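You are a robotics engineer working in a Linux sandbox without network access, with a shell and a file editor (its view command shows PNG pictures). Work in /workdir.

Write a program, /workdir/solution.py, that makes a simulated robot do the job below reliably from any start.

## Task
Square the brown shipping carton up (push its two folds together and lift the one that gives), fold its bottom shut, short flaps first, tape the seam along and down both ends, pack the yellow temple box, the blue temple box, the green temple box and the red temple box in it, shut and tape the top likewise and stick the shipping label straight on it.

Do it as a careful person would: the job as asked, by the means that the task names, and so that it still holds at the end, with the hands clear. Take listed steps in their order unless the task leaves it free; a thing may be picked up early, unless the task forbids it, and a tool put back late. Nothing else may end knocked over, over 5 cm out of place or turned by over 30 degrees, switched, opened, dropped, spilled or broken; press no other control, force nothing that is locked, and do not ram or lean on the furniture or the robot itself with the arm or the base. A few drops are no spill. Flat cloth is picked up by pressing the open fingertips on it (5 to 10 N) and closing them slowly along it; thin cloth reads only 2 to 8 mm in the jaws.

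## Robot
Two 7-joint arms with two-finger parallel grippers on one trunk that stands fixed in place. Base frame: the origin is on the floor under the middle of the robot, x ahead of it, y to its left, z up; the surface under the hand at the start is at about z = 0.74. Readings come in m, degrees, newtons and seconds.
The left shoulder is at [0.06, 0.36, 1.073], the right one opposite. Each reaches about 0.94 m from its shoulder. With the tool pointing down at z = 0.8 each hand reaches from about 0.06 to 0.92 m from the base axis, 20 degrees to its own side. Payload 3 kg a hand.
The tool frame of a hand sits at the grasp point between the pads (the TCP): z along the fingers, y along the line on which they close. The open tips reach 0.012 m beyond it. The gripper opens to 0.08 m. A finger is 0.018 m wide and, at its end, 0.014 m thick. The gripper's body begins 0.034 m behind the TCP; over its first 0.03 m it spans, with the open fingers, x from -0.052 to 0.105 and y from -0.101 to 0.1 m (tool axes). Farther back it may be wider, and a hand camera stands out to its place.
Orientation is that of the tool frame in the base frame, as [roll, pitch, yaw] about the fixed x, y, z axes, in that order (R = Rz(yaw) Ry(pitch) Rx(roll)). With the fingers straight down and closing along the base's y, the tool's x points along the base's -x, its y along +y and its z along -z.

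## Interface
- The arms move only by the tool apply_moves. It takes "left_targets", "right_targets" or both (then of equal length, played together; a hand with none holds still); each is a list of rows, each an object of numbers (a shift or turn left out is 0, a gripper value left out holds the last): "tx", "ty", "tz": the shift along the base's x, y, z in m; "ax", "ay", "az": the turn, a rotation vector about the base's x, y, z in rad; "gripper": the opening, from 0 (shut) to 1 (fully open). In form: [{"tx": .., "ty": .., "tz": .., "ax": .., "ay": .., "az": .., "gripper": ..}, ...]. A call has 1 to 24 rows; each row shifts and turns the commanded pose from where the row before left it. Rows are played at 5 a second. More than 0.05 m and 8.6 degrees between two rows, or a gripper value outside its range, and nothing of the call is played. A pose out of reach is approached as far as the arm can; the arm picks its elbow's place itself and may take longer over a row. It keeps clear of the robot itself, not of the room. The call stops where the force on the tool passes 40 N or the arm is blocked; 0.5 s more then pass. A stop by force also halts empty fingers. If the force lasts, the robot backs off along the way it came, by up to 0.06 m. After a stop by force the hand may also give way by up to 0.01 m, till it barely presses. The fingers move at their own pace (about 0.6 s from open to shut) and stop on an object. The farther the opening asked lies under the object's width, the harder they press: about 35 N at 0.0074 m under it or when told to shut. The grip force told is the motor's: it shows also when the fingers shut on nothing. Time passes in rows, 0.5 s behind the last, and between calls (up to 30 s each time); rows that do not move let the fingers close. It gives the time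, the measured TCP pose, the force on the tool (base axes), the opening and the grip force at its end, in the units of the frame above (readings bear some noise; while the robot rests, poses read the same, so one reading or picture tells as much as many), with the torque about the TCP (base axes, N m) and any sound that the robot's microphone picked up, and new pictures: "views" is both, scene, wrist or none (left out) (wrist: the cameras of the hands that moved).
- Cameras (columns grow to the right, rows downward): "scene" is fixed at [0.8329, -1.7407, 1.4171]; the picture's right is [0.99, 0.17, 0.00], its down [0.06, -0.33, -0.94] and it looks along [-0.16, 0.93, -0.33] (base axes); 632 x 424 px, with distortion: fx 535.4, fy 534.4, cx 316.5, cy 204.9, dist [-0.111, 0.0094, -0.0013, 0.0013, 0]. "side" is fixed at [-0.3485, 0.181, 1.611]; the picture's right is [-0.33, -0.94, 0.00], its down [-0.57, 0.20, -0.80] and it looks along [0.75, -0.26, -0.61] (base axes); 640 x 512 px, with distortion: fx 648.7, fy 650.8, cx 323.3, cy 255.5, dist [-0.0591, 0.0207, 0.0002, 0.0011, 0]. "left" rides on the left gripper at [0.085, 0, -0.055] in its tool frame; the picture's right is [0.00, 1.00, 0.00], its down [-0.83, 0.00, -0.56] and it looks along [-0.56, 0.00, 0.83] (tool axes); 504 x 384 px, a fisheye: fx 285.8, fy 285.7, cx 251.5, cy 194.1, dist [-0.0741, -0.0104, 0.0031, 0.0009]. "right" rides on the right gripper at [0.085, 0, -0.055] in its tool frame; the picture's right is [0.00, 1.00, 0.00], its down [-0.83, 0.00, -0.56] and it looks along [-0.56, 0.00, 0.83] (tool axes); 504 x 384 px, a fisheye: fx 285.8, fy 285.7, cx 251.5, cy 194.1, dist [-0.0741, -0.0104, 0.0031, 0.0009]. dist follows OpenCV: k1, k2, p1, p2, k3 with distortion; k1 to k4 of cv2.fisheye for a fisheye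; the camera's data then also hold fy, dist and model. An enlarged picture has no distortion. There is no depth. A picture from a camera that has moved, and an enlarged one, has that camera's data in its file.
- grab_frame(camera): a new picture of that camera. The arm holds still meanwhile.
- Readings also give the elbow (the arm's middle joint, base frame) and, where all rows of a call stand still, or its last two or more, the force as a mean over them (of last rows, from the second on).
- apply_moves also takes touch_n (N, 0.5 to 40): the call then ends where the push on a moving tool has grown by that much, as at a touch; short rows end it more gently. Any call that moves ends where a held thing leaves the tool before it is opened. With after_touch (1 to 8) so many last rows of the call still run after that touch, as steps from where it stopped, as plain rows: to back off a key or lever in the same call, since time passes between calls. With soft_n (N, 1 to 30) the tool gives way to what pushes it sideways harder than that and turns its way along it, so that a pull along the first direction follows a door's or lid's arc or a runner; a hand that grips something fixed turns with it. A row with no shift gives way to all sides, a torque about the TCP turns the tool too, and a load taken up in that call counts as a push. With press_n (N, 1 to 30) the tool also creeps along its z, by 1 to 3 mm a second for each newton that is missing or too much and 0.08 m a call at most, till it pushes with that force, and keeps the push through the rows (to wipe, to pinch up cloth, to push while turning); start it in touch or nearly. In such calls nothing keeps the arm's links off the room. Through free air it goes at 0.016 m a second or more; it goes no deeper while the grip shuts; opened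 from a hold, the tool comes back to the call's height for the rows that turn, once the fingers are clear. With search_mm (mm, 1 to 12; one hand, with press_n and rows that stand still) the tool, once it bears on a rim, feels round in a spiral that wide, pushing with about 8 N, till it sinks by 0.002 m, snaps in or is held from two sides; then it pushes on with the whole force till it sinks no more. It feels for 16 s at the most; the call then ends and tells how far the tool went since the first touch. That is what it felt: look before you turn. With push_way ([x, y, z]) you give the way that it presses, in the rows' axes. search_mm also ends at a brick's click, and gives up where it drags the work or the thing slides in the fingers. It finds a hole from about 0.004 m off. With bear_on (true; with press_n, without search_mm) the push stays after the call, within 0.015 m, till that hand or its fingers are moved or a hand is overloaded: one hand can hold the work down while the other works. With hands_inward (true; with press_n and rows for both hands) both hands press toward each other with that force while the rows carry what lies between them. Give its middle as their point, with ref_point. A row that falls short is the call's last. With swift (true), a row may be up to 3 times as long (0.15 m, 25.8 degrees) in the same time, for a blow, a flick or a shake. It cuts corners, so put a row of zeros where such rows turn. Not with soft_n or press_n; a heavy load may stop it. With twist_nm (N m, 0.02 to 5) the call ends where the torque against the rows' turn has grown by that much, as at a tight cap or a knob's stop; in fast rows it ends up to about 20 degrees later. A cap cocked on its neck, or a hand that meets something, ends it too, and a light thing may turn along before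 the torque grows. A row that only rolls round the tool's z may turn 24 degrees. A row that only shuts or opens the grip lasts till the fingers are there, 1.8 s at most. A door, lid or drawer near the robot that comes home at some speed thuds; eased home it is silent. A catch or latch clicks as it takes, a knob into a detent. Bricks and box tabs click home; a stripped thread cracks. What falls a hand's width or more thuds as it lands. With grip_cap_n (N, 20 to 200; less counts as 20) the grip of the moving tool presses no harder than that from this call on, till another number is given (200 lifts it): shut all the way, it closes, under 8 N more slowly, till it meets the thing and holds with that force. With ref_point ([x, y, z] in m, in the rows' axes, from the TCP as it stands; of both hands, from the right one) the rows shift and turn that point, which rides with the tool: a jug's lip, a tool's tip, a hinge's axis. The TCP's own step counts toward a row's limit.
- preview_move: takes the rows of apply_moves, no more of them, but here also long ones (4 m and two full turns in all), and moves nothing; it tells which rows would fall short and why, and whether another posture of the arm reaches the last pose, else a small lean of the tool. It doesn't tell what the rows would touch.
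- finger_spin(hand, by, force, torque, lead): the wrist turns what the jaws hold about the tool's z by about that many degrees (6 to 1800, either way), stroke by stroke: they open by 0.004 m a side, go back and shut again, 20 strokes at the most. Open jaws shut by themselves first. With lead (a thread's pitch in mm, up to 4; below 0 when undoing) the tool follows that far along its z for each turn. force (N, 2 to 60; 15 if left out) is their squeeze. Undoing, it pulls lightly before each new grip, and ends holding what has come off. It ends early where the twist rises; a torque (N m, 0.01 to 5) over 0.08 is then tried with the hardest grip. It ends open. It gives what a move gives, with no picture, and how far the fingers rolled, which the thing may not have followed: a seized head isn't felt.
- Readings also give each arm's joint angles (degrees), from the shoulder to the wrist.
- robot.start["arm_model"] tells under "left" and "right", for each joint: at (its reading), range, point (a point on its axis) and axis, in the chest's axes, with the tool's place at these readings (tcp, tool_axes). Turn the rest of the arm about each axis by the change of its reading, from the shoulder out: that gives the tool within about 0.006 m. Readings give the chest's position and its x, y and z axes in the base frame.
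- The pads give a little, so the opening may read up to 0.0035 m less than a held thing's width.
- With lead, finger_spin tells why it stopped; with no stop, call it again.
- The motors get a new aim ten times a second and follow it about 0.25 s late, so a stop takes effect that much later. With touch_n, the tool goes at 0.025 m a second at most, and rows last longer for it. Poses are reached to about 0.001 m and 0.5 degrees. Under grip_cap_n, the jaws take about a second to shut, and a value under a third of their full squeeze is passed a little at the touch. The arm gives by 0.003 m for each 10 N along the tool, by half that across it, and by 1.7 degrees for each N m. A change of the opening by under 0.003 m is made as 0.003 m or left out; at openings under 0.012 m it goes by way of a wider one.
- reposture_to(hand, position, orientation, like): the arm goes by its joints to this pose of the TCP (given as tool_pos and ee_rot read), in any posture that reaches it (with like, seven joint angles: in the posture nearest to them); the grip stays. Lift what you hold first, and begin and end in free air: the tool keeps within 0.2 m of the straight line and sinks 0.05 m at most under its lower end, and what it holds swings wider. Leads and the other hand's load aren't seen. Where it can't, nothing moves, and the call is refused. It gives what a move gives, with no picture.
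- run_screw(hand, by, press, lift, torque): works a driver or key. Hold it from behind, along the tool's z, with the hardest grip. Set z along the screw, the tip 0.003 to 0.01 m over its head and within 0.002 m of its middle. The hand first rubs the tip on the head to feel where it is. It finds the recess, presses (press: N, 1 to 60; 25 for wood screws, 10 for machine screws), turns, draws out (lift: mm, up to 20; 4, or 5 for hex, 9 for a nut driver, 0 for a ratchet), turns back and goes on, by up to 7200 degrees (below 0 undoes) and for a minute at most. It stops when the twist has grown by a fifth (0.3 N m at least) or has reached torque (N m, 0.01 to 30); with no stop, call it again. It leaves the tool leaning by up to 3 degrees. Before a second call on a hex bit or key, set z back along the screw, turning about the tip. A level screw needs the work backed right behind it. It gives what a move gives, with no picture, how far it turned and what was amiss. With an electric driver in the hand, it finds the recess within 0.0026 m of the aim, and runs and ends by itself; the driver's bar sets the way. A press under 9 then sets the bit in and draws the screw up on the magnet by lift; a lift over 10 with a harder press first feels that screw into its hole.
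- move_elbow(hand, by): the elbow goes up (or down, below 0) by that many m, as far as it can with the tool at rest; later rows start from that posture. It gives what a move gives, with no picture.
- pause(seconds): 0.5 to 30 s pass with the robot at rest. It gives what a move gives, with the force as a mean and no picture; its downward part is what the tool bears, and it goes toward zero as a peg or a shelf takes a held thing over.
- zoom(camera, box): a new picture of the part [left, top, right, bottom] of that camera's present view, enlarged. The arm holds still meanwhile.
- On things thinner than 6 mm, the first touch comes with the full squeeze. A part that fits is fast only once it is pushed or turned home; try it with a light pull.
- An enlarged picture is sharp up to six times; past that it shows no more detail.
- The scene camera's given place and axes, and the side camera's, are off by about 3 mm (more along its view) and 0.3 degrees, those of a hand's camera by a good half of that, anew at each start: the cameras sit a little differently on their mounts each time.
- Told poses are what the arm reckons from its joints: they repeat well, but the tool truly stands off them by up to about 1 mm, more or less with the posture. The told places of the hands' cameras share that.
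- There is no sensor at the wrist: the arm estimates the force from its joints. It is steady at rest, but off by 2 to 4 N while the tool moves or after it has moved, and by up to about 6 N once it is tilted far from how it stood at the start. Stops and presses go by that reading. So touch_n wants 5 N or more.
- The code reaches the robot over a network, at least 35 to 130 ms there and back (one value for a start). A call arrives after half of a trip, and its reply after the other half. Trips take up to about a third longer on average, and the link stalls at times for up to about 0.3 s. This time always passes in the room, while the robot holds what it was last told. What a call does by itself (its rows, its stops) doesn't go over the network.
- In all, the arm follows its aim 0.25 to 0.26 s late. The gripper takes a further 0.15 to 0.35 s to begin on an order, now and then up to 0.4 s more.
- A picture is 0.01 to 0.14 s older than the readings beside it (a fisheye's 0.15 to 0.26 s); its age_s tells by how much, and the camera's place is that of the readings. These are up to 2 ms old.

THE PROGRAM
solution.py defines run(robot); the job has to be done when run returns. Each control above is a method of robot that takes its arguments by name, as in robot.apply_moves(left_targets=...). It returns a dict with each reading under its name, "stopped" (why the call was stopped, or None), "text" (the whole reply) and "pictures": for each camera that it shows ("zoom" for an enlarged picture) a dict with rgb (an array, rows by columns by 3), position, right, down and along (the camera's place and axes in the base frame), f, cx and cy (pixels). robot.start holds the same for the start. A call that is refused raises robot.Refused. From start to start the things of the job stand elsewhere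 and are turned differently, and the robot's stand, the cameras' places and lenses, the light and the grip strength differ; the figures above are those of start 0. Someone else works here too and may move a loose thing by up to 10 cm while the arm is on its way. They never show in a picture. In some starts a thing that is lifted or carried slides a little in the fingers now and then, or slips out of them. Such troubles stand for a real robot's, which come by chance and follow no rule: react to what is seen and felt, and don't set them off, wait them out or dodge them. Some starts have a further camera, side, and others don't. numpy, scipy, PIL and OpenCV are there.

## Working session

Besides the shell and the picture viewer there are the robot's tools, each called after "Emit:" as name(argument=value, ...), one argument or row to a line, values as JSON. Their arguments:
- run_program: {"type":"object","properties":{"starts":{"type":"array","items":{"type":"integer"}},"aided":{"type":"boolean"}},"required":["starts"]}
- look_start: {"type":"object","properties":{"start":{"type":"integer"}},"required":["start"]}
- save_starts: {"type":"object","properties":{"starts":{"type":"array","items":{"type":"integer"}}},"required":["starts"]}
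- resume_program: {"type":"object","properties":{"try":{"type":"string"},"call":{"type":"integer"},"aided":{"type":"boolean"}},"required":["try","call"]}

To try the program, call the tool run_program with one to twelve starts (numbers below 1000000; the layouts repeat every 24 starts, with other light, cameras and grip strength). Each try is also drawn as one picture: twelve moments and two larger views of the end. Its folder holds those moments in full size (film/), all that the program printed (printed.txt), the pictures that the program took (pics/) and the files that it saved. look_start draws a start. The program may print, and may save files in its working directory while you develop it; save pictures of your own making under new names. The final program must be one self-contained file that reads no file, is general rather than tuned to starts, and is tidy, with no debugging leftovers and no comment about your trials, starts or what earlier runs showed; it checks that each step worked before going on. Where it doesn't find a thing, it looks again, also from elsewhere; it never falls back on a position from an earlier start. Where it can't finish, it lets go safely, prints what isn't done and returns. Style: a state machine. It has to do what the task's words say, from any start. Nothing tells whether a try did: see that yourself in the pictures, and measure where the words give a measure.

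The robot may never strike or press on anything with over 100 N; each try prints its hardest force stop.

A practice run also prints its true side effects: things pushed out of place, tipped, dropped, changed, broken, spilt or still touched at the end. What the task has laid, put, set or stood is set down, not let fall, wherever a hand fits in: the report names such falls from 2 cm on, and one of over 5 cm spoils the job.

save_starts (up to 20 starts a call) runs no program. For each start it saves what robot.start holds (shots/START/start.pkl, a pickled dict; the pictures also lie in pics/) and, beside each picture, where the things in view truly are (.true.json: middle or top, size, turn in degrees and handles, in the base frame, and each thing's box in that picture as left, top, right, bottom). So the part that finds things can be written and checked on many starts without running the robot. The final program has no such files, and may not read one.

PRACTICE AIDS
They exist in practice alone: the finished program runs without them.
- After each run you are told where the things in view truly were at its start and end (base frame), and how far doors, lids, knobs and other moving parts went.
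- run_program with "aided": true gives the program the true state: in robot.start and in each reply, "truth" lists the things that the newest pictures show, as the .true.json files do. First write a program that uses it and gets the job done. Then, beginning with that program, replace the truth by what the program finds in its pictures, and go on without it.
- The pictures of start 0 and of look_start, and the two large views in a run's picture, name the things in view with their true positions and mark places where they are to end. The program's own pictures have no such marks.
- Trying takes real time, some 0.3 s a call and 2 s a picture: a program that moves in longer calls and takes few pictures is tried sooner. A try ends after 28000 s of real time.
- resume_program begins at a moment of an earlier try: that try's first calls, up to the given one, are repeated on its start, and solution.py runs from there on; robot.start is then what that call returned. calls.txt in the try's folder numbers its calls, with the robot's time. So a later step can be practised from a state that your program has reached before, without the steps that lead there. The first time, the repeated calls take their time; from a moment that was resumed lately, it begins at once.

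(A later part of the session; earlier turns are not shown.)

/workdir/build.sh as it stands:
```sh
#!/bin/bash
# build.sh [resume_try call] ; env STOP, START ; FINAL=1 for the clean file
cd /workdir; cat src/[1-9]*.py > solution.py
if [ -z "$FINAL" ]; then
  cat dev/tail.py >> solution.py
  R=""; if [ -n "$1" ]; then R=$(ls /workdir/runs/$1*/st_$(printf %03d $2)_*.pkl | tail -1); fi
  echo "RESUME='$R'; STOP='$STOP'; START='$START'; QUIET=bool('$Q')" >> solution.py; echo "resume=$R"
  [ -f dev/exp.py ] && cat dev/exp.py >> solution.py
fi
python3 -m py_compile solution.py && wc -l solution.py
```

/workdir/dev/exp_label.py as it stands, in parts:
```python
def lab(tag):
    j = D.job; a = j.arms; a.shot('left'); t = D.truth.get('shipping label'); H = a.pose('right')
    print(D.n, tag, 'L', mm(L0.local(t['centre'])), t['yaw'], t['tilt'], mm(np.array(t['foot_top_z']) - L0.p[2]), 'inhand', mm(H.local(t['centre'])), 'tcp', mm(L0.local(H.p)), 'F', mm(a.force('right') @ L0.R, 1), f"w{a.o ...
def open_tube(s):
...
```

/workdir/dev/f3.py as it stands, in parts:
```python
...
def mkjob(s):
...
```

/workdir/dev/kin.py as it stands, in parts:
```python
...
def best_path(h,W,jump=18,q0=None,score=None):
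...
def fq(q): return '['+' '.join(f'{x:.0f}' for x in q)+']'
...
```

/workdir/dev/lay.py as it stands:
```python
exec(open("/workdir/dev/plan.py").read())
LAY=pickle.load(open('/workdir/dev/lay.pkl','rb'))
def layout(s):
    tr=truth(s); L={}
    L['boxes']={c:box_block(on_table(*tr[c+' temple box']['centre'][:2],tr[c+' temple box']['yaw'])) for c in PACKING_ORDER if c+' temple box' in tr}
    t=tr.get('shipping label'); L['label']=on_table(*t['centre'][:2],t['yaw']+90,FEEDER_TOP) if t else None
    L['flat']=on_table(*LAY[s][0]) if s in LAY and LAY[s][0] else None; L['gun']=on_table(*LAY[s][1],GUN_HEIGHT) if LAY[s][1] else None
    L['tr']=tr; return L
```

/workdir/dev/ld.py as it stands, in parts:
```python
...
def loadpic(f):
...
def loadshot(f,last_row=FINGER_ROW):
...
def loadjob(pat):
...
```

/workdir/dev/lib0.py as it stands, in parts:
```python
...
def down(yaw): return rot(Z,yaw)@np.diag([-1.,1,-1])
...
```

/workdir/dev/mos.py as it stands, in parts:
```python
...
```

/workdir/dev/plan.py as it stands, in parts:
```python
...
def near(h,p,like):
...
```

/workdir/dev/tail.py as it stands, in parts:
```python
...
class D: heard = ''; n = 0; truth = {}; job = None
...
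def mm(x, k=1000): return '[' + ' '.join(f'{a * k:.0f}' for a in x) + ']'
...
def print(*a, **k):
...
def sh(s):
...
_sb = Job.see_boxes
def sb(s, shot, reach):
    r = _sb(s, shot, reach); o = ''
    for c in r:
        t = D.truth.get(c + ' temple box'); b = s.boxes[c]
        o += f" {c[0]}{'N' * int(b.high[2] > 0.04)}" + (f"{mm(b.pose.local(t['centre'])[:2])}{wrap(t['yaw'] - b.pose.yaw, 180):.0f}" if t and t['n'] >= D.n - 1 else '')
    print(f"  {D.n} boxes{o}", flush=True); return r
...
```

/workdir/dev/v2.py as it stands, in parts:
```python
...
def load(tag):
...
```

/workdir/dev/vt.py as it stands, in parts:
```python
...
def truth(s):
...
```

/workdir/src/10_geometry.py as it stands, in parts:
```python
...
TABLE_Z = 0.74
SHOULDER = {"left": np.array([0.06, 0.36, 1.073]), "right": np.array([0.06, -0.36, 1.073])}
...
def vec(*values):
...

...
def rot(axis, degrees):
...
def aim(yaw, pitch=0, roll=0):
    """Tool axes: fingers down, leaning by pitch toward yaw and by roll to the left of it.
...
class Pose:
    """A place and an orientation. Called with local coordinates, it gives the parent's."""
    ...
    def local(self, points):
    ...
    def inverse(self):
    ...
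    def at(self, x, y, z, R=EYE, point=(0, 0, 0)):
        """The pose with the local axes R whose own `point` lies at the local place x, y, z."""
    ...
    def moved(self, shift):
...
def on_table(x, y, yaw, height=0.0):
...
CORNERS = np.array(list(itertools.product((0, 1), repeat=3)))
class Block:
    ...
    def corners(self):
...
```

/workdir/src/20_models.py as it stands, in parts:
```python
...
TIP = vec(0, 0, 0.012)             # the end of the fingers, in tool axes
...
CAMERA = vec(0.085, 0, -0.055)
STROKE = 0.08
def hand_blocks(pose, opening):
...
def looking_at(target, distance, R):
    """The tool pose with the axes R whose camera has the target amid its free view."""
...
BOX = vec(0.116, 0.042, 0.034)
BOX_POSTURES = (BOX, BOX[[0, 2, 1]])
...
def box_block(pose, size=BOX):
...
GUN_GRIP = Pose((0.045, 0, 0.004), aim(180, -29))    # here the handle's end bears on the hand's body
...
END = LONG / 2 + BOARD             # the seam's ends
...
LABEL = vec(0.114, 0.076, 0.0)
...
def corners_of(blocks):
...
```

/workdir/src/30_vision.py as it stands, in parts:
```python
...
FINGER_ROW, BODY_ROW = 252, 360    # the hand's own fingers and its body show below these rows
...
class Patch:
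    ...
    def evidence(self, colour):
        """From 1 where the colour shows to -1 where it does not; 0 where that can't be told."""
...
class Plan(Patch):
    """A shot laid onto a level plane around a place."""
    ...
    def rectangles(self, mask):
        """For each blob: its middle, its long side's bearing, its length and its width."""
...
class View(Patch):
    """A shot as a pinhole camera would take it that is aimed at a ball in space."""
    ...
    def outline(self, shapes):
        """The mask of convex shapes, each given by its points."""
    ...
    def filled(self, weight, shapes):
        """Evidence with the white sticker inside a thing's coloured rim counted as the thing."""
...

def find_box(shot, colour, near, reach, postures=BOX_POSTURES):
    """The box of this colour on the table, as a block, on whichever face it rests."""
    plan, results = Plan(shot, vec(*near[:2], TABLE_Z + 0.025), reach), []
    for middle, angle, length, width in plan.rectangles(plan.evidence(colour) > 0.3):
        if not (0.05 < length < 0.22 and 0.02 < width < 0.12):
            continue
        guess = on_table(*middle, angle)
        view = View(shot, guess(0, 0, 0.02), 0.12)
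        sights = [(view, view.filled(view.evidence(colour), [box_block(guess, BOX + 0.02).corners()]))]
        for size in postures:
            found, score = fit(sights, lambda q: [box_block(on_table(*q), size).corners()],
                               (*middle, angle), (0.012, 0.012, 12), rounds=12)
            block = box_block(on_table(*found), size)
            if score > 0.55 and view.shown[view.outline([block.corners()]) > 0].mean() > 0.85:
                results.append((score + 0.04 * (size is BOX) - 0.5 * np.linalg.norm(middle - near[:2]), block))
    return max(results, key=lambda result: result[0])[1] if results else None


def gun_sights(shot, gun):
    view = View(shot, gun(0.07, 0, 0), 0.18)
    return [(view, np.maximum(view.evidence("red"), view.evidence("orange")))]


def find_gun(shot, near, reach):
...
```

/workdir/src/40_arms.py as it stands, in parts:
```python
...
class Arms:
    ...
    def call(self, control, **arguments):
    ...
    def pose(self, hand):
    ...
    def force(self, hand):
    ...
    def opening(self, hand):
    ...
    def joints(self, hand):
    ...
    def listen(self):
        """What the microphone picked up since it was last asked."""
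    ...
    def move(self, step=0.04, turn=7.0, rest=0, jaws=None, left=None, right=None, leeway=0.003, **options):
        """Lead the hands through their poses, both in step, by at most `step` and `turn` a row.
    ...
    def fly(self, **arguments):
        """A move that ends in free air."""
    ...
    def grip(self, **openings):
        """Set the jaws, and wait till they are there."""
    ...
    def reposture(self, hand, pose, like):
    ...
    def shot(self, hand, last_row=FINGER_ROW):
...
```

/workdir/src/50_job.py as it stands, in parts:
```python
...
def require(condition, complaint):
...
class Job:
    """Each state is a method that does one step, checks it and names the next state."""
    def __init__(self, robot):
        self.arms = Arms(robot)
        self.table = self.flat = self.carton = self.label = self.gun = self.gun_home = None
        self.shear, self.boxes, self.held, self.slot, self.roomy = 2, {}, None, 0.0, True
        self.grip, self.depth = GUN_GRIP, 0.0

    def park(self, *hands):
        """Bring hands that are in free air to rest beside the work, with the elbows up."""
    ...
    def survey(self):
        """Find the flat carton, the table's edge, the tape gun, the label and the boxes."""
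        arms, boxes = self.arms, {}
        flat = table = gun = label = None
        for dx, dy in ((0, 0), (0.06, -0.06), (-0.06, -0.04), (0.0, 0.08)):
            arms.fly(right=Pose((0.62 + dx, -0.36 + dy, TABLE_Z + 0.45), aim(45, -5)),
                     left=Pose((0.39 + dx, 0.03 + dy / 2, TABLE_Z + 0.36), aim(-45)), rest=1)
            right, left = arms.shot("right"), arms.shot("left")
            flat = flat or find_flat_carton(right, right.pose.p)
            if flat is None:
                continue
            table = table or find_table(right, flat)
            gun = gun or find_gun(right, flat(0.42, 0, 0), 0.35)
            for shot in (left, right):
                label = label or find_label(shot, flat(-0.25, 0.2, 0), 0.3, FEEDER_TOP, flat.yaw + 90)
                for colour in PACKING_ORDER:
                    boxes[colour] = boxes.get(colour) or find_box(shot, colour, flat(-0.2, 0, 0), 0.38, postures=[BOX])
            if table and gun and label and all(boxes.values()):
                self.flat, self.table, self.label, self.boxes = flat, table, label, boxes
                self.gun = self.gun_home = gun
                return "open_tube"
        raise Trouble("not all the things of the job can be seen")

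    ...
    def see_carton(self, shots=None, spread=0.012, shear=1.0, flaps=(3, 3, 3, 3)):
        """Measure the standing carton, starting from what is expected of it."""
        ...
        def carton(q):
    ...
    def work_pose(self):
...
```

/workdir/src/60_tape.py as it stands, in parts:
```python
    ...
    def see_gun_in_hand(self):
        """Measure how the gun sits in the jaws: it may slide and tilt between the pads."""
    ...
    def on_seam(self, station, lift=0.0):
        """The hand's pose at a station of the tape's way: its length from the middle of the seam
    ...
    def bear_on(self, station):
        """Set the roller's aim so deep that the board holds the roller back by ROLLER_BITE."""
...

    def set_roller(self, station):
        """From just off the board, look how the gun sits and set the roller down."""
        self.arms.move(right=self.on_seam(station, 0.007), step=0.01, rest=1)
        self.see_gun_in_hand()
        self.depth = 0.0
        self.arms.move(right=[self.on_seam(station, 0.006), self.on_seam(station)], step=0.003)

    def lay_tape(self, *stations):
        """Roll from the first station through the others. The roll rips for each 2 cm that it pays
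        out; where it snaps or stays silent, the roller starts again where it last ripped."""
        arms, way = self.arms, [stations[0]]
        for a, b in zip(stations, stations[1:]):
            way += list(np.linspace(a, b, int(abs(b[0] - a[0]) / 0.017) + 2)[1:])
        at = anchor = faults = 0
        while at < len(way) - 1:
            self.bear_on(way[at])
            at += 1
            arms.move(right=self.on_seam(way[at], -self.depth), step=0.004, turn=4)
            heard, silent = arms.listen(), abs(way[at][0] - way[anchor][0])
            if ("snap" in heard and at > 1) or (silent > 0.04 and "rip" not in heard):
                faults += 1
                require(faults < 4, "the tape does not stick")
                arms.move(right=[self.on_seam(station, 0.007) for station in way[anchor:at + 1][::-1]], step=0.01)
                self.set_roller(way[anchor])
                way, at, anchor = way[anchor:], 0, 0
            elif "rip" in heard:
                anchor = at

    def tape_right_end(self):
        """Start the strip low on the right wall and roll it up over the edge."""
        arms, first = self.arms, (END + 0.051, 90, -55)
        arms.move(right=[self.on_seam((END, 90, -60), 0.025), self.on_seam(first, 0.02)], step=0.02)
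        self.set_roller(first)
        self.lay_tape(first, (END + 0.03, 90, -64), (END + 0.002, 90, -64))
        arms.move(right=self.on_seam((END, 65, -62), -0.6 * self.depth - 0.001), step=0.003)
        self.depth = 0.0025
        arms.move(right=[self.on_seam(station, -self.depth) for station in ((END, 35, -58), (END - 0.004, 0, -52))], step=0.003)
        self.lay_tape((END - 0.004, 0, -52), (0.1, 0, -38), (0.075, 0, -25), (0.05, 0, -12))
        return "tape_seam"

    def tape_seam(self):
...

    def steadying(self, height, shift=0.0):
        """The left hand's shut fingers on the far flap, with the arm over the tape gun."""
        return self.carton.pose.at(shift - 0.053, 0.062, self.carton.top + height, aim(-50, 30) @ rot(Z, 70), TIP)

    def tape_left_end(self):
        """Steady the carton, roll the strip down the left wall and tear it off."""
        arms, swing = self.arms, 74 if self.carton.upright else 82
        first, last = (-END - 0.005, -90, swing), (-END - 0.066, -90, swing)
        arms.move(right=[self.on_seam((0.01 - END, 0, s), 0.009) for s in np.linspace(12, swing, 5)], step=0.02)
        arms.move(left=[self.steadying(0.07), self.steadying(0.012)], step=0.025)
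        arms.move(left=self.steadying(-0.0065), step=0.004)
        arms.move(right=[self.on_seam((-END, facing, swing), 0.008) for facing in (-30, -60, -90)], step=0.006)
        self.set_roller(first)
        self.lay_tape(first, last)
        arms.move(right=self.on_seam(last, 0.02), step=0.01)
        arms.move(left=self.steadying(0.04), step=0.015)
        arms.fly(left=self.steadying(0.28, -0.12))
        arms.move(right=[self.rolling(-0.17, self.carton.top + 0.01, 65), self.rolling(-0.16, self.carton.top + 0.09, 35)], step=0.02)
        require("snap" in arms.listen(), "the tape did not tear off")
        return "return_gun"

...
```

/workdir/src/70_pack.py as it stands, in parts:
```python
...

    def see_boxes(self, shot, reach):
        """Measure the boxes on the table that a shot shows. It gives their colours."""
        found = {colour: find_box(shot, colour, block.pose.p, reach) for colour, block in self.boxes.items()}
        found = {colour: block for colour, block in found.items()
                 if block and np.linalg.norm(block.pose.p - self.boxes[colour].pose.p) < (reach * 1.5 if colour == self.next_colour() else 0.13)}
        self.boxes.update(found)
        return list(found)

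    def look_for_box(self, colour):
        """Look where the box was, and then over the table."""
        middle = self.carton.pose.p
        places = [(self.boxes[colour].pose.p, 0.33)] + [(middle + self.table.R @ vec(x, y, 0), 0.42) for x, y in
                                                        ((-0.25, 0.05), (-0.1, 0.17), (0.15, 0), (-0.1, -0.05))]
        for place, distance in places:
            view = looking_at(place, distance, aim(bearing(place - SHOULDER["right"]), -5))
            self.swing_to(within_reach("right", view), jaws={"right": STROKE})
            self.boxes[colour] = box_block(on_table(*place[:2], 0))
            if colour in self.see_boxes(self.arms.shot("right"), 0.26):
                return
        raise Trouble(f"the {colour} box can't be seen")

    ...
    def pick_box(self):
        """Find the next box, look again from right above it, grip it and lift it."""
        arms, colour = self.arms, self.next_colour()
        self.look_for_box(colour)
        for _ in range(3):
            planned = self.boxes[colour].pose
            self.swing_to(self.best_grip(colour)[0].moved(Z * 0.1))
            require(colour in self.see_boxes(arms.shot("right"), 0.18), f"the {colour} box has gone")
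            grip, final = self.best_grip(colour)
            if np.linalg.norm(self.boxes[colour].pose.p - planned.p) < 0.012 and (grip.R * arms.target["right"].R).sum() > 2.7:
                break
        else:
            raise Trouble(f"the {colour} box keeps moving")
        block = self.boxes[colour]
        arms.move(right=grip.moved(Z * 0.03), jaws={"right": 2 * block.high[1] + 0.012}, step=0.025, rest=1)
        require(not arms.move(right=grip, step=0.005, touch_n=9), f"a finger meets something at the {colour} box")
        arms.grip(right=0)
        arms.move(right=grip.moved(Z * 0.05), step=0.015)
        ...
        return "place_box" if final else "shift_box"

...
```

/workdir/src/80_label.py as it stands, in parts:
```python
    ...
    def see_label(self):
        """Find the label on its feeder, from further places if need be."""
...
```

```bash
cd /workdir; python3 - <<'EOF'
import re
p='src/60_tape.py'; s=open(p).read()
a=s.index('    def set_roller(self, station):'); b=s.index('    def steadying(self')
s=s[:a]+'''    def set_roller(self, station):
        """From just off the board, look how the gun sits and set the roller down."""
        self.arms.move(right=self.on_seam(station, 0.007), step=0.01, rest=1)
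        self.see_gun_in_hand()
        self.arms.move(right=[self.on_seam(station, 0.006), self.on_seam(station)], step=0.003)
        self.depth, self.since_rip = 0.0, [station]

    def lay_tape(self, *stations):
        """Roll on through the stations. The roll rips for each 2 cm that it pays out; where the
        tape snaps or stays silent, the roller starts again where it last ripped."""
        arms, ahead, faults = self.arms, [], 0
        for a, b in zip((self.since_rip[-1], *stations), stations):
            ahead += list(np.linspace(a, b, int(abs(b[0] - a[0]) / 0.017) + 2)[1:])
        while ahead:
            passed = self.since_rip
            self.bear_on(passed[-1])
            passed.append(ahead.pop(0))
            arms.move(right=self.on_seam(passed[-1], -self.depth), step=0.004, turn=4)
            heard = arms.listen()
            if ("snap" in heard and len(passed) > 2) or (abs(passed[-1][0] - passed[0][0]) > 0.04 and "rip" not in heard):
                faults += 1
                require(faults < 4, "the tape does not stick")
                arms.move(right=[self.on_seam(station, 0.007) for station in passed[::-1]], step=0.01)
                self.set_roller(passed[0])
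                ahead = passed[1:] + ahead
            elif "rip" in heard:
                self.since_rip = passed[-1:]

    def tape_right_end(self):
        """Start the strip low on the right wall and roll it up over the edge."""
        arms, first, last = self.arms, (END + 0.051, 90, -55), (END - 0.004, 0, -52)
        arms.move(right=[self.on_seam((END, 90, -60), 0.025), self.on_seam(first, 0.02)], step=0.02)
        self.set_roller(first)
        self.lay_tape((END + 0.03, 90, -64), (END + 0.002, 90, -64))
        arms.move(right=self.on_seam((END, 65, -62), -0.6 * self.depth - 0.001), step=0.003)
        self.depth, self.since_rip = 0.0025, [last]
        arms.move(right=[self.on_seam(station, -self.depth) for station in ((END, 35, -58), last)], step=0.003)
        return "tape_seam"

    def tape_seam(self):
        """Roll on to the left edge; the left hand lets go of the seam on the way."""
        arms = self.arms
        self.lay_tape((0.1, 0, -38))
        for station in ((0.075, 0, -27), (0.06, 0, -20), (0.045, 0, -12)):
            self.lay_tape(station)
            for _ in range(5):      # with the elbow low, the wrist turns over instead of bending back
                if arms.joints("right")[4] > -70 and arms.now["right_elbow"][2] > 1.14:
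                    arms.call("move_elbow", hand="right", by=-0.035)
        self.lay_tape((0.03, 0, -5), (-0.01, 0, 0))
        waiting = self.steadying(0.28, -0.12)
        arms.move(left=arms.target["left"].moved(Z * 0.04 - self.carton.pose.R[:, 0] * 0.02), step=0.015)
        arms.fly(left=waiting, jaws={"left": 0})
        arms.reposture("left", waiting, (35, 15, -5, 85, 35, 75, -155))
        self.lay_tape((0.01 - END, 0, 12))
        return "tape_left_end"

'''+s[b:]
s=s.replace("self.lay_tape(first, last)","self.lay_tape(last)")
open(p,'w').write(s)
p='src/50_job.py'; s=open(p).read()
s=s.replace("self.grip, self.depth = GUN_GRIP, 0.0","self.grip, self.depth, self.since_rip = GUN_GRIP, 0.0, []")
open(p,'w').write(s)
p='src/30_vision.py'; s=open(p).read()
s=s.replace('''    plan, results = Plan(shot, vec(*near[:2], TABLE_Z + 0.025), reach), []
    for middle, angle, length, width in plan.rectangles(plan.evidence(colour) > 0.3):''','''    plan, results = Plan(shot, vec(*near[:2], TABLE_Z + 0.03), reach), []
    rims = cv2.dilate((plan.evidence(colour) > 0.2).astype(np.uint8), np.ones((3, 3), np.uint8))
    for middle, angle, length, width in plan.rectangles(rims):''')
s=s.replace('''            if score > 0.55 and view.shown[view.outline([block.corners()]) > 0].mean() > 0.85:
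                results.append((score + 0.04 * (size is BOX) - 0.5 * np.linalg.norm(middle - near[:2]), block))''','''            away = np.linalg.norm(found[:2] - near[:2])
            if score > 0.55 and view.shown[view.outline([block.corners()]) > 0].mean() > (0.6 if away < 0.012 else 0.85):
                results.append((score + 0.04 * (size is BOX) - 0.5 * away, block))''')
open(p,'w').write(s)
p='src/70_pack.py'; s=open(p).read()
s=s.replace('''        found = {colour: find_box(shot, colour, block.pose.p, reach) for''','''        shot.hiding.append(self.label((CORNERS - 0.5) * (LABEL + 0.008)))
        found = {colour: find_box(shot, colour, block.pose.p, reach) for''')
open(p,'w').write(s)
EOF
cat > /tmp/a.py <<'EOF'
exec(open('/workdir/dev/ld.py').read())
j=loadjob('runs/069_start2/st_*pick_box.pkl'); sh=loadshot('runs/069_start2/pics/343_right.png'); near=j.boxes['red'].pose.p
_f=fit
def fit(*a,**k):
    r=_f(*a,**k); print(r); return r
print(j.see_boxes(sh,0.18), j.boxes['red'].pose.p, j.boxes['red'].pose.yaw)
EOF
python3 /tmp/a.py; STOP=label_carton ./build.sh 069_start5 344
```

```text
[] [0.54  0.078 0.74 ] 45.18698421564109
resume=/workdir/runs/069_start5/st_344_tape_right_end.pkl
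1647 solution.py
```

```bash
cd /workdir; python3 - <<'EOF'
p='src/30_vision.py'; s=open(p).read()
a=s.index('def find_box('); b=s.index('def gun_sights')
s=s[:a]+'''def find_box(shot, colour, near, reach, postures=BOX_POSTURES):
    """The box of this colour on the table, as a block, on whichever face it rests. The search
    starts from each patch of the colour, and from the pose `near`."""
    plan, results = Plan(shot, near(0, 0, 0.03), reach), []
    rims = cv2.dilate((plan.evidence(colour) > 0.2).astype(np.uint8), np.ones((3, 3), np.uint8))
    guesses = [on_table(*middle, angle) for middle, angle, length, width in plan.rectangles(rims)
               if 0.05 < length < 0.22 and 0.02 < width < 0.12]
    if rims.any() and all(np.linalg.norm(guess.p - near.p) > 0.02 for guess in guesses):
        guesses.append(near)
    for guess in guesses:
        view = View(shot, guess(0, 0, 0.02), 0.12)
        sights = [(view, view.filled(view.evidence(colour), [box_block(guess, BOX + 0.02).corners()]))]
        for size in postures:
            found, score = fit(sights, lambda q: [box_block(on_table(*q), size).corners()],
                               (*guess.p[:2], guess.yaw), (0.012, 0.012, 12), rounds=12)
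            block = box_block(on_table(*found), size)
            away = np.linalg.norm(block.pose.p - near.p)
            if score > 0.55 and view.shown[view.outline([block.corners()]) > 0].mean() > (0.6 if away < 0.012 else 0.85):
                results.append((score + 0.04 * (size is BOX) - 0.5 * away, block))
    return max(results, key=lambda result: result[0])[1] if results else None


'''+s[b:]
open(p,'w').write(s)
p='src/70_pack.py'; s=open(p).read()
s=s.replace("find_box(shot, colour, block.pose.p, reach)","find_box(shot, colour, block.pose, reach)")
open(p,'w').write(s)
p='src/50_job.py'; s=open(p).read()
s=s.replace("find_box(shot, colour, flat(-0.2, 0, 0), 0.38","find_box(shot, colour, flat.at(-0.2, 0, 0), 0.38")
open(p,'w').write(s)
EOF
python3 /tmp/a.py; STOP=label_carton ./build.sh 069_start5 344
```

```text
(array([ 0.528,  0.072, 45.287]), np.float32(0.9883017))
(array([ 0.536,  0.078, 42.706]), np.float32(-0.30380735))
[] [0.54  0.078 0.74 ] 45.18698421564109
resume=/workdir/runs/069_start5/st_344_tape_right_end.pkl
1649 solution.py
```

Emit:
resume_program(
  try="069_start5",
  call=344,
  aided=true,
)

```text
start 5: the program ran to its end; ended at 885 s after 64 calls; force stops 0; side effects: none; picture: runs/070_start5/film.png
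truly, at the start (base frame, m): brown shipping carton middle [0.602, -0.241, 0.742], turned -36.0 degrees; yellow temple box middle [0.492, -0.093, 0.757], turned 49.0 degrees; brown shipping carton inside top [0.576, -0.277, 0.828], turned -36.0 degrees; blue temple box middle [0.384, -0.05, 0.757], turned 55.0 degrees; green temple box middle [0.571, 0.023, 0.757], turned -160.0 degrees; red temple box middle [0.501, 0.105, 0.757], turned -163.0 degrees; shipping label middle [0.656, 0.141, 0.815], turned -48.0 degrees; label feeder middle [0.676, 0.158, 0.777], turned -48.0 degrees; brown shipping carton left bottom flap middle [0.521, -0.294, 0.749], turned to 0.0 degrees (shut 90.0, open 0.0); brown shipping carton front bottom flap middle [0.547, -0.317, 0.742], turned to 0.0 degrees (shut 90.0, open 0.0); brown shipping carton left wall middle [0.573, -0.221, 0.749], turned to 2.0 degrees (shut 90.0, open 0.0); brown shipping carton left top flap middle [0.626, -0.148, 0.749], turned to 0.0 degrees (shut 90.0, open 0.0); brown shipping carton back bottom flap middle [0.685, -0.416, 0.752], turned to 0.0 degrees (shut 90.0, open 0.0); brown shipping carton front top flap middle [0.656, -0.165, 0.742], turned to 0.0 degrees (shut 90.0, open 0.0); brown shipping carton back wall middle [0.74, -0.34, 0.752], turned to 178.0 degrees (shut 90.0, open 0.0); brown shipping carton right bottom flap middle [0.716, -0.433, 0.745], turned to -0.0 degrees (shut 90.0, open 0.0)
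truly, at the end (base frame, m): brown shipping carton middle [0.699, -0.183, 0.792], turned -61.0 degrees; yellow temple box middle [0.592, -0.131, 0.764], turned 31.0 degrees; brown shipping carton inside top [0.623, -0.225, 0.748], turned -61.0 degrees; blue temple box middle [0.681, -0.29, 0.764], turned 28.0 degrees; green temple box middle [0.615, -0.167, 0.764], turned -149.0 degrees; red temple box middle [0.649, -0.228, 0.76], turned -151.0 degrees; shipping label middle [0.656, 0.141, 0.815], turned -48.0 degrees; red tape gun middle [0.922, -0.424, 0.769], turned 28.0 degrees; black plug middle [1.016, -0.53, 0.746], turned -172.0 degrees; red plug middle [1.036, -0.599, 0.746], turned -172.0 degrees; white plug middle [1.023, -0.636, 0.746], turned -169.0 degrees; brown shipping carton right wall middle [0.682, -0.334, 0.792], turned to 87.9 degrees (shut 90.0, open 0.0); brown shipping carton right top flap middle [0.661, -0.297, 0.839], turned to 89.9 degrees (shut 90.0, open 0.0); brown shipping carton right bottom flap middle [0.661, -0.297, 0.745], turned to 89.7 degrees (shut 90.0, open 0.0); rectifier middle [1.179, -0.547, 0.77], turned -45.0 degrees; brown shipping carton front top flap middle [0.661, -0.204, 0.843], turned to 90.2 degrees (shut 90.0, open 0.0)
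truly, parts that move: brown shipping carton left bottom flap turns from 90 (shut) to 0 (open) degrees: 0 at the start, 0 to 130 on the way, 89.7 at the end; brown shipping carton front bottom flap turns from 90 (shut) to 0 (open) degrees: 0 at the start, -1.5 to 90.3 on the way, 90 at the end; brown shipping carton left wall turns from 90 (shut) to 0 (open) degrees: 2 at the start, 2 to 118.4 on the way, 87.9 at the end; brown shipping carton left top flap turns from 90 (shut) to 0 (open) degrees: 0 at the start, -1.4 to 130.9 on the way, 89.9 at the end; brown shipping carton back bottom flap turns from 90 (shut) to 0 (open) degrees: 0 at the start, -26 to 90.3 on the way, 90 at the end; brown shipping carton front top flap turns from 90 (shut) to 0 (open) degrees: 0 at the start, -2 to 90.3 on the way, 90.2 at the end; brown shipping carton back wall turns from 90 (shut) to 0 (open) degrees: 178 at the start, 61.6 to 178 on the way, 92.1 at the end; brown shipping carton right bottom flap turns from 90 (shut) to 0 (open) degrees: -0 at the start, -0.2 to 131.9 on the way, 89.7 at the end
344 tape_right_end t=758 real=0
  347 inhand d[2 -0 1] piv-0.1 s0.59 w21.8 grip42 err h[0 -0 2] c[0 -1 0]
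  348-353 lay 154..126 depth2.8 w21.8 q[-72 76 66 93 24 40 -46] cart[-4 -0] 0.3 rrr
355 tape_seam t=776 real=30
  355-358 lay 100..100 depth4.8 w21.8 q[-80 62 76 116 22 18 -56] cart[-4 -0] 0.3 r
  358-360 lay 75..75 depth4.8 w21.8 q[-82 57 81 127 20 5 -59] cart[-4 -0] 0.3 rr
  363-364 lay 60..60 depth4.8 w21.8 q[-83 66 77 128 -56 2 1] cart[-4 -0] 0.3 
  365-366 lay 45..45 depth4.8 w21.8 q[-79 53 72 126 -87 -6 34] cart[-4 -0] 0.3 r
  366-370 lay 30..-10 depth4.8 w21.8 q[-82 65 88 133 -126 20 62] cart[-4 -0] 0.3 rrr
  373-380 lay -114..-114 depth4.8 w21.8 q[-73 61 97 144 -135 43 74] cart[-4 -0] 0.3 rrrrr
380 tape_left_end t=825 real=110
  386 inhand d[1 0 0] piv-0.6 s0.48 w21.8 grip42 err h[-0 -0 1] c[-1 -1 -1]
  387-392 lay -190..-190 depth2.7 w21.8 q[2 48 55 135 -139 100 69] cart[-4 -0] 0.3 rrr
396 return_gun t=854 real=145
  404 inhand d[2 0 0] piv-0.6 s0.55 w21.8 grip42 err h[-1 -0 0] c[-2 -1 -1]
408 end label_carton real=178
```

```bash
cd /workdir; python3 - <<'EOF'
p='src/30_vision.py'; s=open(p).read()
s=s.replace("(*guess.p[:2], guess.yaw), (0.012, 0.012, 12), rounds=12)","(*guess.p[:2], guess.yaw), (0.012, 0.012, 12), pull=30, rounds=12)")
open(p,'w').write(s)
p='src/70_pack.py'; s=open(p).read()
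s=s.replace('''    def see_boxes(self, shot, reach):
        """Measure the boxes on the table that a shot shows. It gives their colours."""
        shot.hiding.append(self.label((CORNERS - 0.5) * (LABEL + 0.008)))
''','''    def see_boxes(self, reach):
        """Measure the boxes on the table that the open right hand sees. It gives their colours."""
        shot = self.arms.shot("right", BODY_ROW)
        shot.hiding += corners_of(hand_blocks(self.arms.pose("right"), STROKE - 0.006)[4:])
        shot.hiding.append(self.label((CORNERS - 0.5) * (LABEL + 0.008)))
''')
s=s.replace('self.see_boxes(self.arms.shot("right"), 0.26)','self.see_boxes(0.26)').replace('self.see_boxes(arms.shot("right"), 0.18)','self.see_boxes(0.18)')
open(p,'w').write(s)
p='dev/tail.py'; s=open(p).read()
s=s.replace("def sb(s, shot, reach):\n    r = _sb(s, shot, reach)","def sb(s, reach):\n    r = _sb(s, reach)")
open(p,'w').write(s)
EOF
cat > /tmp/a.py <<'EOF'
exec(open('/workdir/dev/ld.py').read())
j=loadjob('runs/069_start2/st_*pick_box.pkl'); sh=loadshot('runs/069_start2/pics/343_right.png',BODY_ROW)
_f=fit
def fit(*a,**k):
    r=_f(*a,**k); print(r); return r
cam=Pose(CAMERA,np.column_stack([(0,1,0),(-.83,0,-.56),(-.56,0,.83)]))
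j.arms.shot=lambda *a: sh; j.arms.pose=lambda h: sh.pose@cam.inverse()
print(j.see_boxes(0.18), j.boxes['red'].pose.p, j.boxes['red'].pose.yaw)
EOF
python3 /tmp/a.py; ls runs/070_start5/film | tail -4; tail -2 runs/070_start5/calls.txt
```

```text
(array([ 0.538,  0.082, 45.231]), np.float32(0.9822634))
(array([ 0.544,  0.085, 42.688]), np.float32(-0.055832215))
['red'] [0.538 0.082 0.74 ] 45.230834012525214
08_499s.png
09_694s.png
10_773s.png
11_885s.png
407 883.5 s apply_moves
408 884.7 s apply_moves
```

View /workdir/runs/070_start5/film.png

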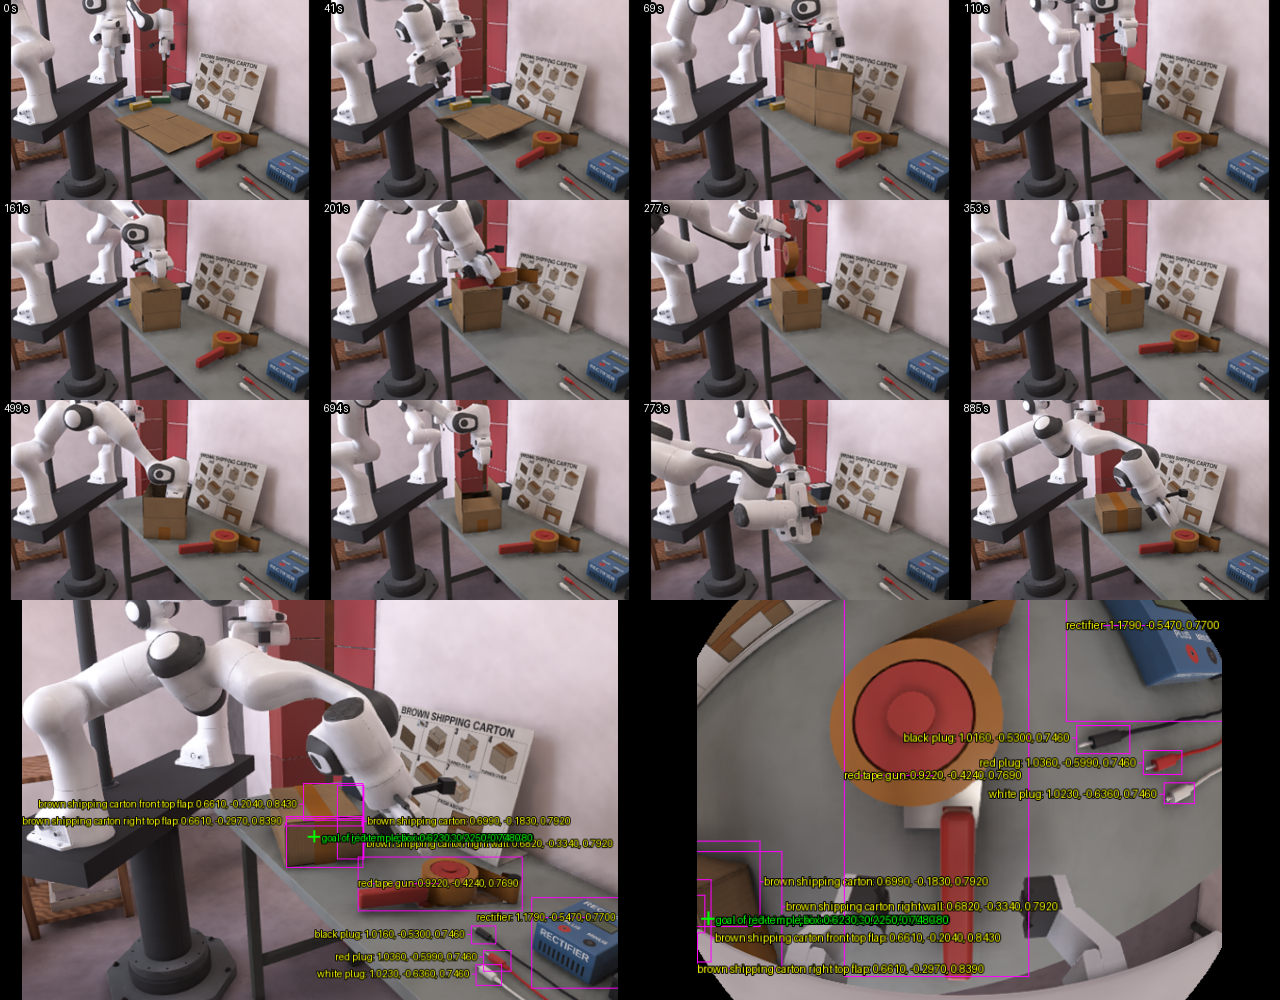

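```bash
cd /workdir; grep -h -o '"goal[^,]*,' start0/pics/*.json shots/0/pics/*.true.json 2>/dev/null | sort | uniq -c | head; python3 - <<'EOF'
import json,glob
for f in glob.glob('/workdir/shots/0/pics/*scene.true.json'):
    d=json.load(open(f)); d=d if isinstance(d,list) else d.get('things',d)
    for t in d:
        if 'label' in t['name'] or 'yellow' in t['name']: print(t)
EOF
cat > /tmp/a.py <<'EOF'
exec(open('/workdir/dev/ld.py').read())
import kin
from kin import fq
j=loadjob('runs/070_start5/st_*label_carton.pkl'); K=j.carton.pose; top=j.carton.top
print(j.label.p,j.label.yaw,K.p,K.yaw)
for spin in (0,180):
  for side in (1,-1):
    for y in (0.044,-0.044):
        S=rot(Z,spin)
        def pin(x,z): return j.label.at(x-0.042,0,z+0.006,rot(Z,-90)@aim(0,0,58)@S,TIP)
        def lay(z,p=46): return K.at(side*0.045,y,top+z,rot(Z,90*side)@aim(0,0,90-p)@S,TIP)
        W=[(P.p,P.R) for P in (pin(-0.06,0.07),pin(0,0),pin(0,0.12),lay(0.1),lay(0.012))]
        m,P=kin.best_path('right',W)
        print(spin,side,y,round(m), P if m<0 else ' '.join(fq(P[i]) for i in (0,4,len(P)//2,-1)))
EOF
python3 /tmp/a.py
```

```text
{'name': 'yellow temple box', 'centre': [0.392, -0.104, 0.757], 'size': [0.116, 0.042, 0.034], 'yaw': 36.0, 'tilt': 0, 'foot_top_z': [0.74, 0.774], 'box': [252, 214, 289, 232]}
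{'name': 'shipping label', 'centre': [0.595, 0.126, 0.815], 'size': [0.076, 0.114, 0.0], 'yaw': -38.0, 'tilt': 0, 'foot_top_z': [0.814, 0.816], 'box': [320, 184, 357, 195]}
{'name': 'label feeder', 'centre': [0.611, 0.146, 0.777], 'size': [0.12, 0.118, 0.075], 'yaw': -38.0, 'tilt': 0, 'foot_top_z': [0.74, 0.815], 'box': [323, 182, 366, 214]}
[0.6567 0.1378 0.815 ] 41.87680905564795 [ 0.6251 -0.2279  0.74  ] -61.339308545367025
0 1 0.044 10 [104 57 -65 118 150 34 -16] [96 72 -60 101 154 33 -10] [92 55 -75 118 123 66 -20] [46 87 -86 84 107 126 -59]
0 1 -0.044 10 [104 57 -65 118 150 34 -16] [96 72 -60 101 154 33 -10] [91 46 -74 123 116 65 -28] [43 50 -58 103 68 98 -69]
0 -1 0.044 10 [-32 71 72 118 -149 35 -182] [-23 86 69 102 -154 33 -189] [-35 72 84 122 -133 74 -170] [-32 80 83 110 -113 112 -135]
0 -1 -0.044 10 [-32 71 72 118 -149 35 -182] [-23 86 69 102 -154 33 -189] [-38 68 84 128 -131 73 -166] [-43 78 85 128 -109 114 -128]
180 1 0.044 10 [-32 70 71 118 -149 34 -2] [-23 85 68 101 -154 33 -9] [-46 88 80 114 -100 27 -83] [-52 85 79 87 -39 79 -184]
180 1 -0.044 6 [-32 70 71 118 -149 34 -2] [-23 85 68 101 -154 33 -9] [-53 93 83 121 -97 32 -92] [-69 90 83 106 -47 80 -179]
180 -1 0.044 10 [-32 70 71 118 -149 34 -2] [-23 85 68 101 -154 33 -9] [-35 77 86 122 -135 77 7] [-32 82 84 110 -115 114 44]
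180 -1 -0.044 10 [-32 70 71 118 -149 34 -2] [-23 85 68 101 -154 33 -9] [-39 71 85 128 -132 75 12] [-43 80 85 128 -111 116 51]
```

```bash
cd /workdir; cat > /tmp/a.py <<'EOF'
exec(open('/workdir/dev/f3.py').read().split("if __name__")[0])
import kin
from kin import fq
for s in (0,1,5,6,8,11,20,23):
    j=mkjob(s); j.boxes={}; K=j.work_pose(); top=0.106; o=f'{s} r{np.linalg.norm(j.label.p[:2]-SHOULDER["right"][:2]):.2f} y{j.label.yaw:.0f}'
    for p in (35,45):
      for spin in (180,):
        S=rot(Z,spin)
        def pin(x,z): return j.label.at(x-0.042,0,z+0.006,rot(Z,-90)@aim(0,0,90-p)@S,TIP)
        def lay(z,p=46): return K.at(0.045,0.044,top+z,rot(Z,90)@aim(0,0,90-p)@S,TIP)
        W=[(P.p,P.R) for P in (pin(-0.04,0.06),pin(0,0),pin(0,0.12),lay(0.1),lay(0.012))]
        m,P=kin.best_path('right',W)
        o+=f' | {round(m)} '+(P if m<0 else ' '.join(fq(P[i]) for i in (3,-1)))
    print(o)
EOF
python3 /tmp/a.py
```

```text
0 r0.72 y52 | 15 [-29 84 68 110 -149 28 -19] [-60 83 79 96 -40 78 -185] | 21 [-17 64 56 107 -129 18 -16] [-59 78 75 96 -34 76 -188]
1 r0.68 y35 | 8 [-40 79 68 122 -156 41 -3] [-52 90 83 86 -45 82 -182] | 20 [-31 64 62 119 -136 33 -3] [-49 78 72 87 -31 76 -189]
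5 r0.78 y42 | 16 [-19 79 65 100 -148 30 -7] [-60 82 77 96 -38 77 -186] | 21 [-5 60 46 96 -122 17 -7] [-59 78 75 96 -34 76 -188]
6 r0.79 y47 | 20 [-20 78 61 93 -143 18 -15] [-58 77 74 96 -32 75 -189] | 21 [-4 60 39 91 -114 6 -19] [-59 78 75 96 -34 76 -188]
8 r0.72 y45 | 3 [-38 90 71 113 -150 33 -24] [-52 94 87 85 -50 85 -180] | 20 [-25 65 58 109 -131 22 -15] [-49 78 72 87 -31 76 -189]
11 r0.77 y31 | 16 [-2 57 49 103 -143 36 24] [-60 82 77 96 -38 77 -186] | 21 [3 54 43 100 -122 28 10] [-59 78 75 96 -34 76 -188]
20 r0.71 y60 | 17 [-30 80 63 105 -140 11 -31] [-68 79 77 104 -37 76 -188] | 20 [-18 62 49 104 -118 4 -34] [-68 79 77 104 -37 76 -188]Traceback (most recent call last):
  File "/tmp/a.py", line 5, in <module>
    j=mkjob(s); j.boxes={}; K=j.work_pose(); top=0.106; o=f'{s} r{np.linalg.norm(j.label.p[:2]-SHOULDER["right"][:2]):.2f} y{j.label.yaw:.0f}'
                ^^^^^^^
AttributeError: 'NoneType' object has no attribute 'boxes' and no __dict__ for setting new attributes
```

```bash
cd /workdir; cat > dev/exp.py <<'EOF'
def lab(tag, F=None, shot='left'):
    j = D.job; a = j.arms; F = F or L0
    if shot: a.shot(shot)
    t = D.truth.get('shipping label'); H = a.pose('right')
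    print(D.n, tag, 'L', mm(F.local(t['centre'])), t['yaw'], t['tilt'], mm(np.array(t['foot_top_z']) - F.p[2]), 'inhand', mm(H.local(t['centre'])), 'tip', mm(F.local(H(TIP))), 'F', mm(a.force('right') @ F.R, 1), f"w{a.opening('right')*1000:.1f}", mm(a.joints('right'), 1), a.listen().split(), t['n'] - D.n)
def label_carton(s):
    global L0
    a = s.arms; s.park('right'); c = s.see_carton(flaps=(1, 0, 1, 0)); s.park('left'); L0 = s.see_label(); lab('seen', shot=None)
    a.fly(left=looking_at(L0(-0.03, 0, 0.02), 0.24, aim(L0.yaw - 90, 40)))
    def pin(L, x, z, p=42): return L.at(x - 0.057, 0, z, rot(Z, -90) @ aim(0, 0, 90 - p) @ rot(Z, 180), TIP)
    a.fly(right=a.target['right'], jaws={'right': 0.024})
    a.reposture('right', pin(L0, -0.03, 0.09), (-18, 62, 52, 106, -128, 18, -15))
    a.move(right=[pin(L0, -0.015, 0.005), pin(L0, 0.024, 0.005)], step=0.012); lab('at')
    a.move(right=pin(L0, 0.020, 0.016), step=0.004); lab('up')
    a.grip(right=0); lab('shut')
    for x, z in ((0.022, 0.03), (0.03, 0.06), (0.03, 0.11)):
        a.move(right=pin(L0, x, z), step=0.006, rest=1); lab(f'{x} {z}')
    G = c.pose.at(0.016, 0.0435, c.top, rot(Z, 180))
    a.fly(right=pin(L0, -0.02, 0.15), left=looking_at(G(0, 0, 0.02), 0.24, aim(c.pose.yaw + 50, 30)))
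    a.move(right=pin(G, 0.04, 0.12), step=0.025, turn=5); lab('over', G)
    return 'lay_label'
Job.label_carton = label_carton
EOF
./build.sh 070_start5 408
```

```text
resume=/workdir/runs/070_start5/st_408_label_carton.pkl
1673 solution.py
```

Emit:
resume_program(
  try="070_start5",
  call=408,
  aided=true,
)

```text
start 5: the program ran to its end; ended at 929 s after 25 calls; force stops 0; side effects: ship label is still touched; picture: runs/071_start5/film.png
truly, at the start (base frame, m): brown shipping carton middle [0.602, -0.241, 0.742], turned -36.0 degrees; yellow temple box middle [0.492, -0.093, 0.757], turned 49.0 degrees; brown shipping carton inside top [0.576, -0.277, 0.828], turned -36.0 degrees; blue temple box middle [0.384, -0.05, 0.757], turned 55.0 degrees; green temple box middle [0.571, 0.023, 0.757], turned -160.0 degrees; red temple box middle [0.501, 0.105, 0.757], turned -163.0 degrees; shipping label middle [0.656, 0.141, 0.815], turned -48.0 degrees; label feeder middle [0.676, 0.158, 0.777], turned -48.0 degrees; brown shipping carton left bottom flap middle [0.521, -0.294, 0.749], turned to 0.0 degrees (shut 90.0, open 0.0); brown shipping carton front bottom flap middle [0.547, -0.317, 0.742], turned to 0.0 degrees (shut 90.0, open 0.0); brown shipping carton left wall middle [0.573, -0.221, 0.749], turned to 2.0 degrees (shut 90.0, open 0.0); brown shipping carton left top flap middle [0.626, -0.148, 0.749], turned to 0.0 degrees (shut 90.0, open 0.0); brown shipping carton back bottom flap middle [0.685, -0.416, 0.752], turned to 0.0 degrees (shut 90.0, open 0.0); brown shipping carton front top flap middle [0.656, -0.165, 0.742], turned to 0.0 degrees (shut 90.0, open 0.0); brown shipping carton back wall middle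 [0.74, -0.34, 0.752], turned to 178.0 degrees (shut 90.0, open 0.0); brown shipping carton right bottom flap middle [0.716, -0.433, 0.745], turned to -0.0 degrees (shut 90.0, open 0.0)
truly, at the end (base frame, m): brown shipping carton middle [0.699, -0.183, 0.792], turned -61.0 degrees; shipping label middle [0.654, -0.202, 0.934], turned 27.0 degrees; brown shipping carton front top flap middle [0.661, -0.204, 0.843], turned to 90.2 degrees (shut 90.0, open 0.0); brown shipping carton right top flap middle [0.661, -0.297, 0.839], turned to 89.9 degrees (shut 90.0, open 0.0); brown shipping carton back top flap middle [0.587, -0.251, 0.843], turned to 90.1 degrees (shut 90.0, open 0.0); brown shipping carton left top flap middle [0.588, -0.158, 0.839], turned to 89.9 degrees (shut 90.0, open 0.0); brown shipping carton right wall middle [0.682, -0.334, 0.792], turned to 87.9 degrees (shut 90.0, open 0.0); brown shipping carton back wall middle [0.549, -0.272, 0.792], turned to 92.1 degrees (shut 90.0, open 0.0); label feeder middle [0.675, 0.158, 0.777], turned -48.0 degrees; brown shipping carton left wall middle [0.566, -0.121, 0.792], turned to 87.9 degrees (shut 90.0, open 0.0); brown shipping carton back bottom flap middle [0.587, -0.251, 0.742], turned to 90.0 degrees (shut 90.0, open 0.0); carton leaflet middle [0.93, -0.077, 0.888], turned -41.0 degrees; red tape gun middle [0.922, -0.424, 0.769], turned 28.0 degrees
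truly, parts that move: brown shipping carton left bottom flap turns from 90 (shut) to 0 (open) degrees: 0 at the start, 0 to 0 on the way, 0 at the end; brown shipping carton front bottom flap turns from 90 (shut) to 0 (open) degrees: 0 at the start, 0 to 90 on the way, 90 at the end; brown shipping carton left wall turns from 90 (shut) to 0 (open) degrees: 2 at the start, 2 to 87.9 on the way, 87.9 at the end; brown shipping carton left top flap turns from 90 (shut) to 0 (open) degrees: 0 at the start, 0 to 89.9 on the way, 89.9 at the end; brown shipping carton back bottom flap turns from 90 (shut) to 0 (open) degrees: 0 at the start, 0 to 90 on the way, 90 at the end; brown shipping carton front top flap turns from 90 (shut) to 0 (open) degrees: 0 at the start, 0 to 90.3 on the way, 90.2 at the end; brown shipping carton back wall turns from 90 (shut) to 0 (open) degrees: 178 at the start, 92.1 to 178 on the way, 92.1 at the end; brown shipping carton right bottom flap turns from 90 (shut) to 0 (open) degrees: -0 at the start, -0 to -0 on the way, -0 at the end
408 label_carton t=885 real=0
  412 see d[1 -2] y-61.5 sh92 fl[90 90 90 90] s0.84 err[-3 2] 0.5 Kb90 Kt90 Ft90 Lt90 Lw88 Rt90 
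415 seen L [0 3 0] -48.0 0 [-1 1] inhand [-20 -0 189] tip [-19 1 178] F [-1 -1 2] w36.0 [26 47 24 62 -17 75 2] [] 0
420 at L [1 2 4] -48.0 3 [0 9] inhand [-2 -23 38] tip [-33 -0 5] F [-1 -2 1] w24.0 [-10 66 53 95 -129 22 -8] [] 0
422 up L [1 2 8] -48.0 7 [0 16] inhand [-3 -20 47] tip [-38 -0 17] F [1 -1 -0] w24.0 [-10 65 54 97 -129 22 -7] [] 0
424 shut L [3 2 14] -48.0 2 [0 27] inhand [-3 -25 44] tip [-38 -1 17] F [-0 -1 1] w0.2 [-10 65 54 97 -129 22 -7] [] 0
426 0.022 0.03 L [4 2 21] -48.0 20 [0 41] inhand [-3 -19 48] tip [-35 -1 31] F [1 -2 0] w0.2 [-11 64 55 97 -126 22 -10] [] 0
428 0.03 0.06 L [5 3 36] -48.0 40 [0 71] inhand [-3 -4 53] tip [-27 -1 60] F [1 -2 -0] w0.2 [-11 61 55 97 -120 22 -14] [] 0
430 0.03 0.11 L [-3 3 78] -48.0 53 [34 122] inhand [-3 8 52] tip [-27 0 111] F [2 -0 -0] w0.2 [-12 55 57 100 -111 21 -19] [] 0
433 over L [27 3 89] 27.0 50 [46 132] inhand [-3 7 52] tip [2 2 121] F [0 -1 -2] w0.2 [-56 84 89 92 -36 81 -176] [] 0
433 end lay_label real=48
```

```bash
cd /workdir; python3 dev/mos.py /tmp/m.png 3 420 $(ls runs/071_start5/pics/*_left.png | tail -7 | sed -n '1p;3p;4p;6p;7p') runs/071_start5/film/11*.png
```

```text
(no output)
```

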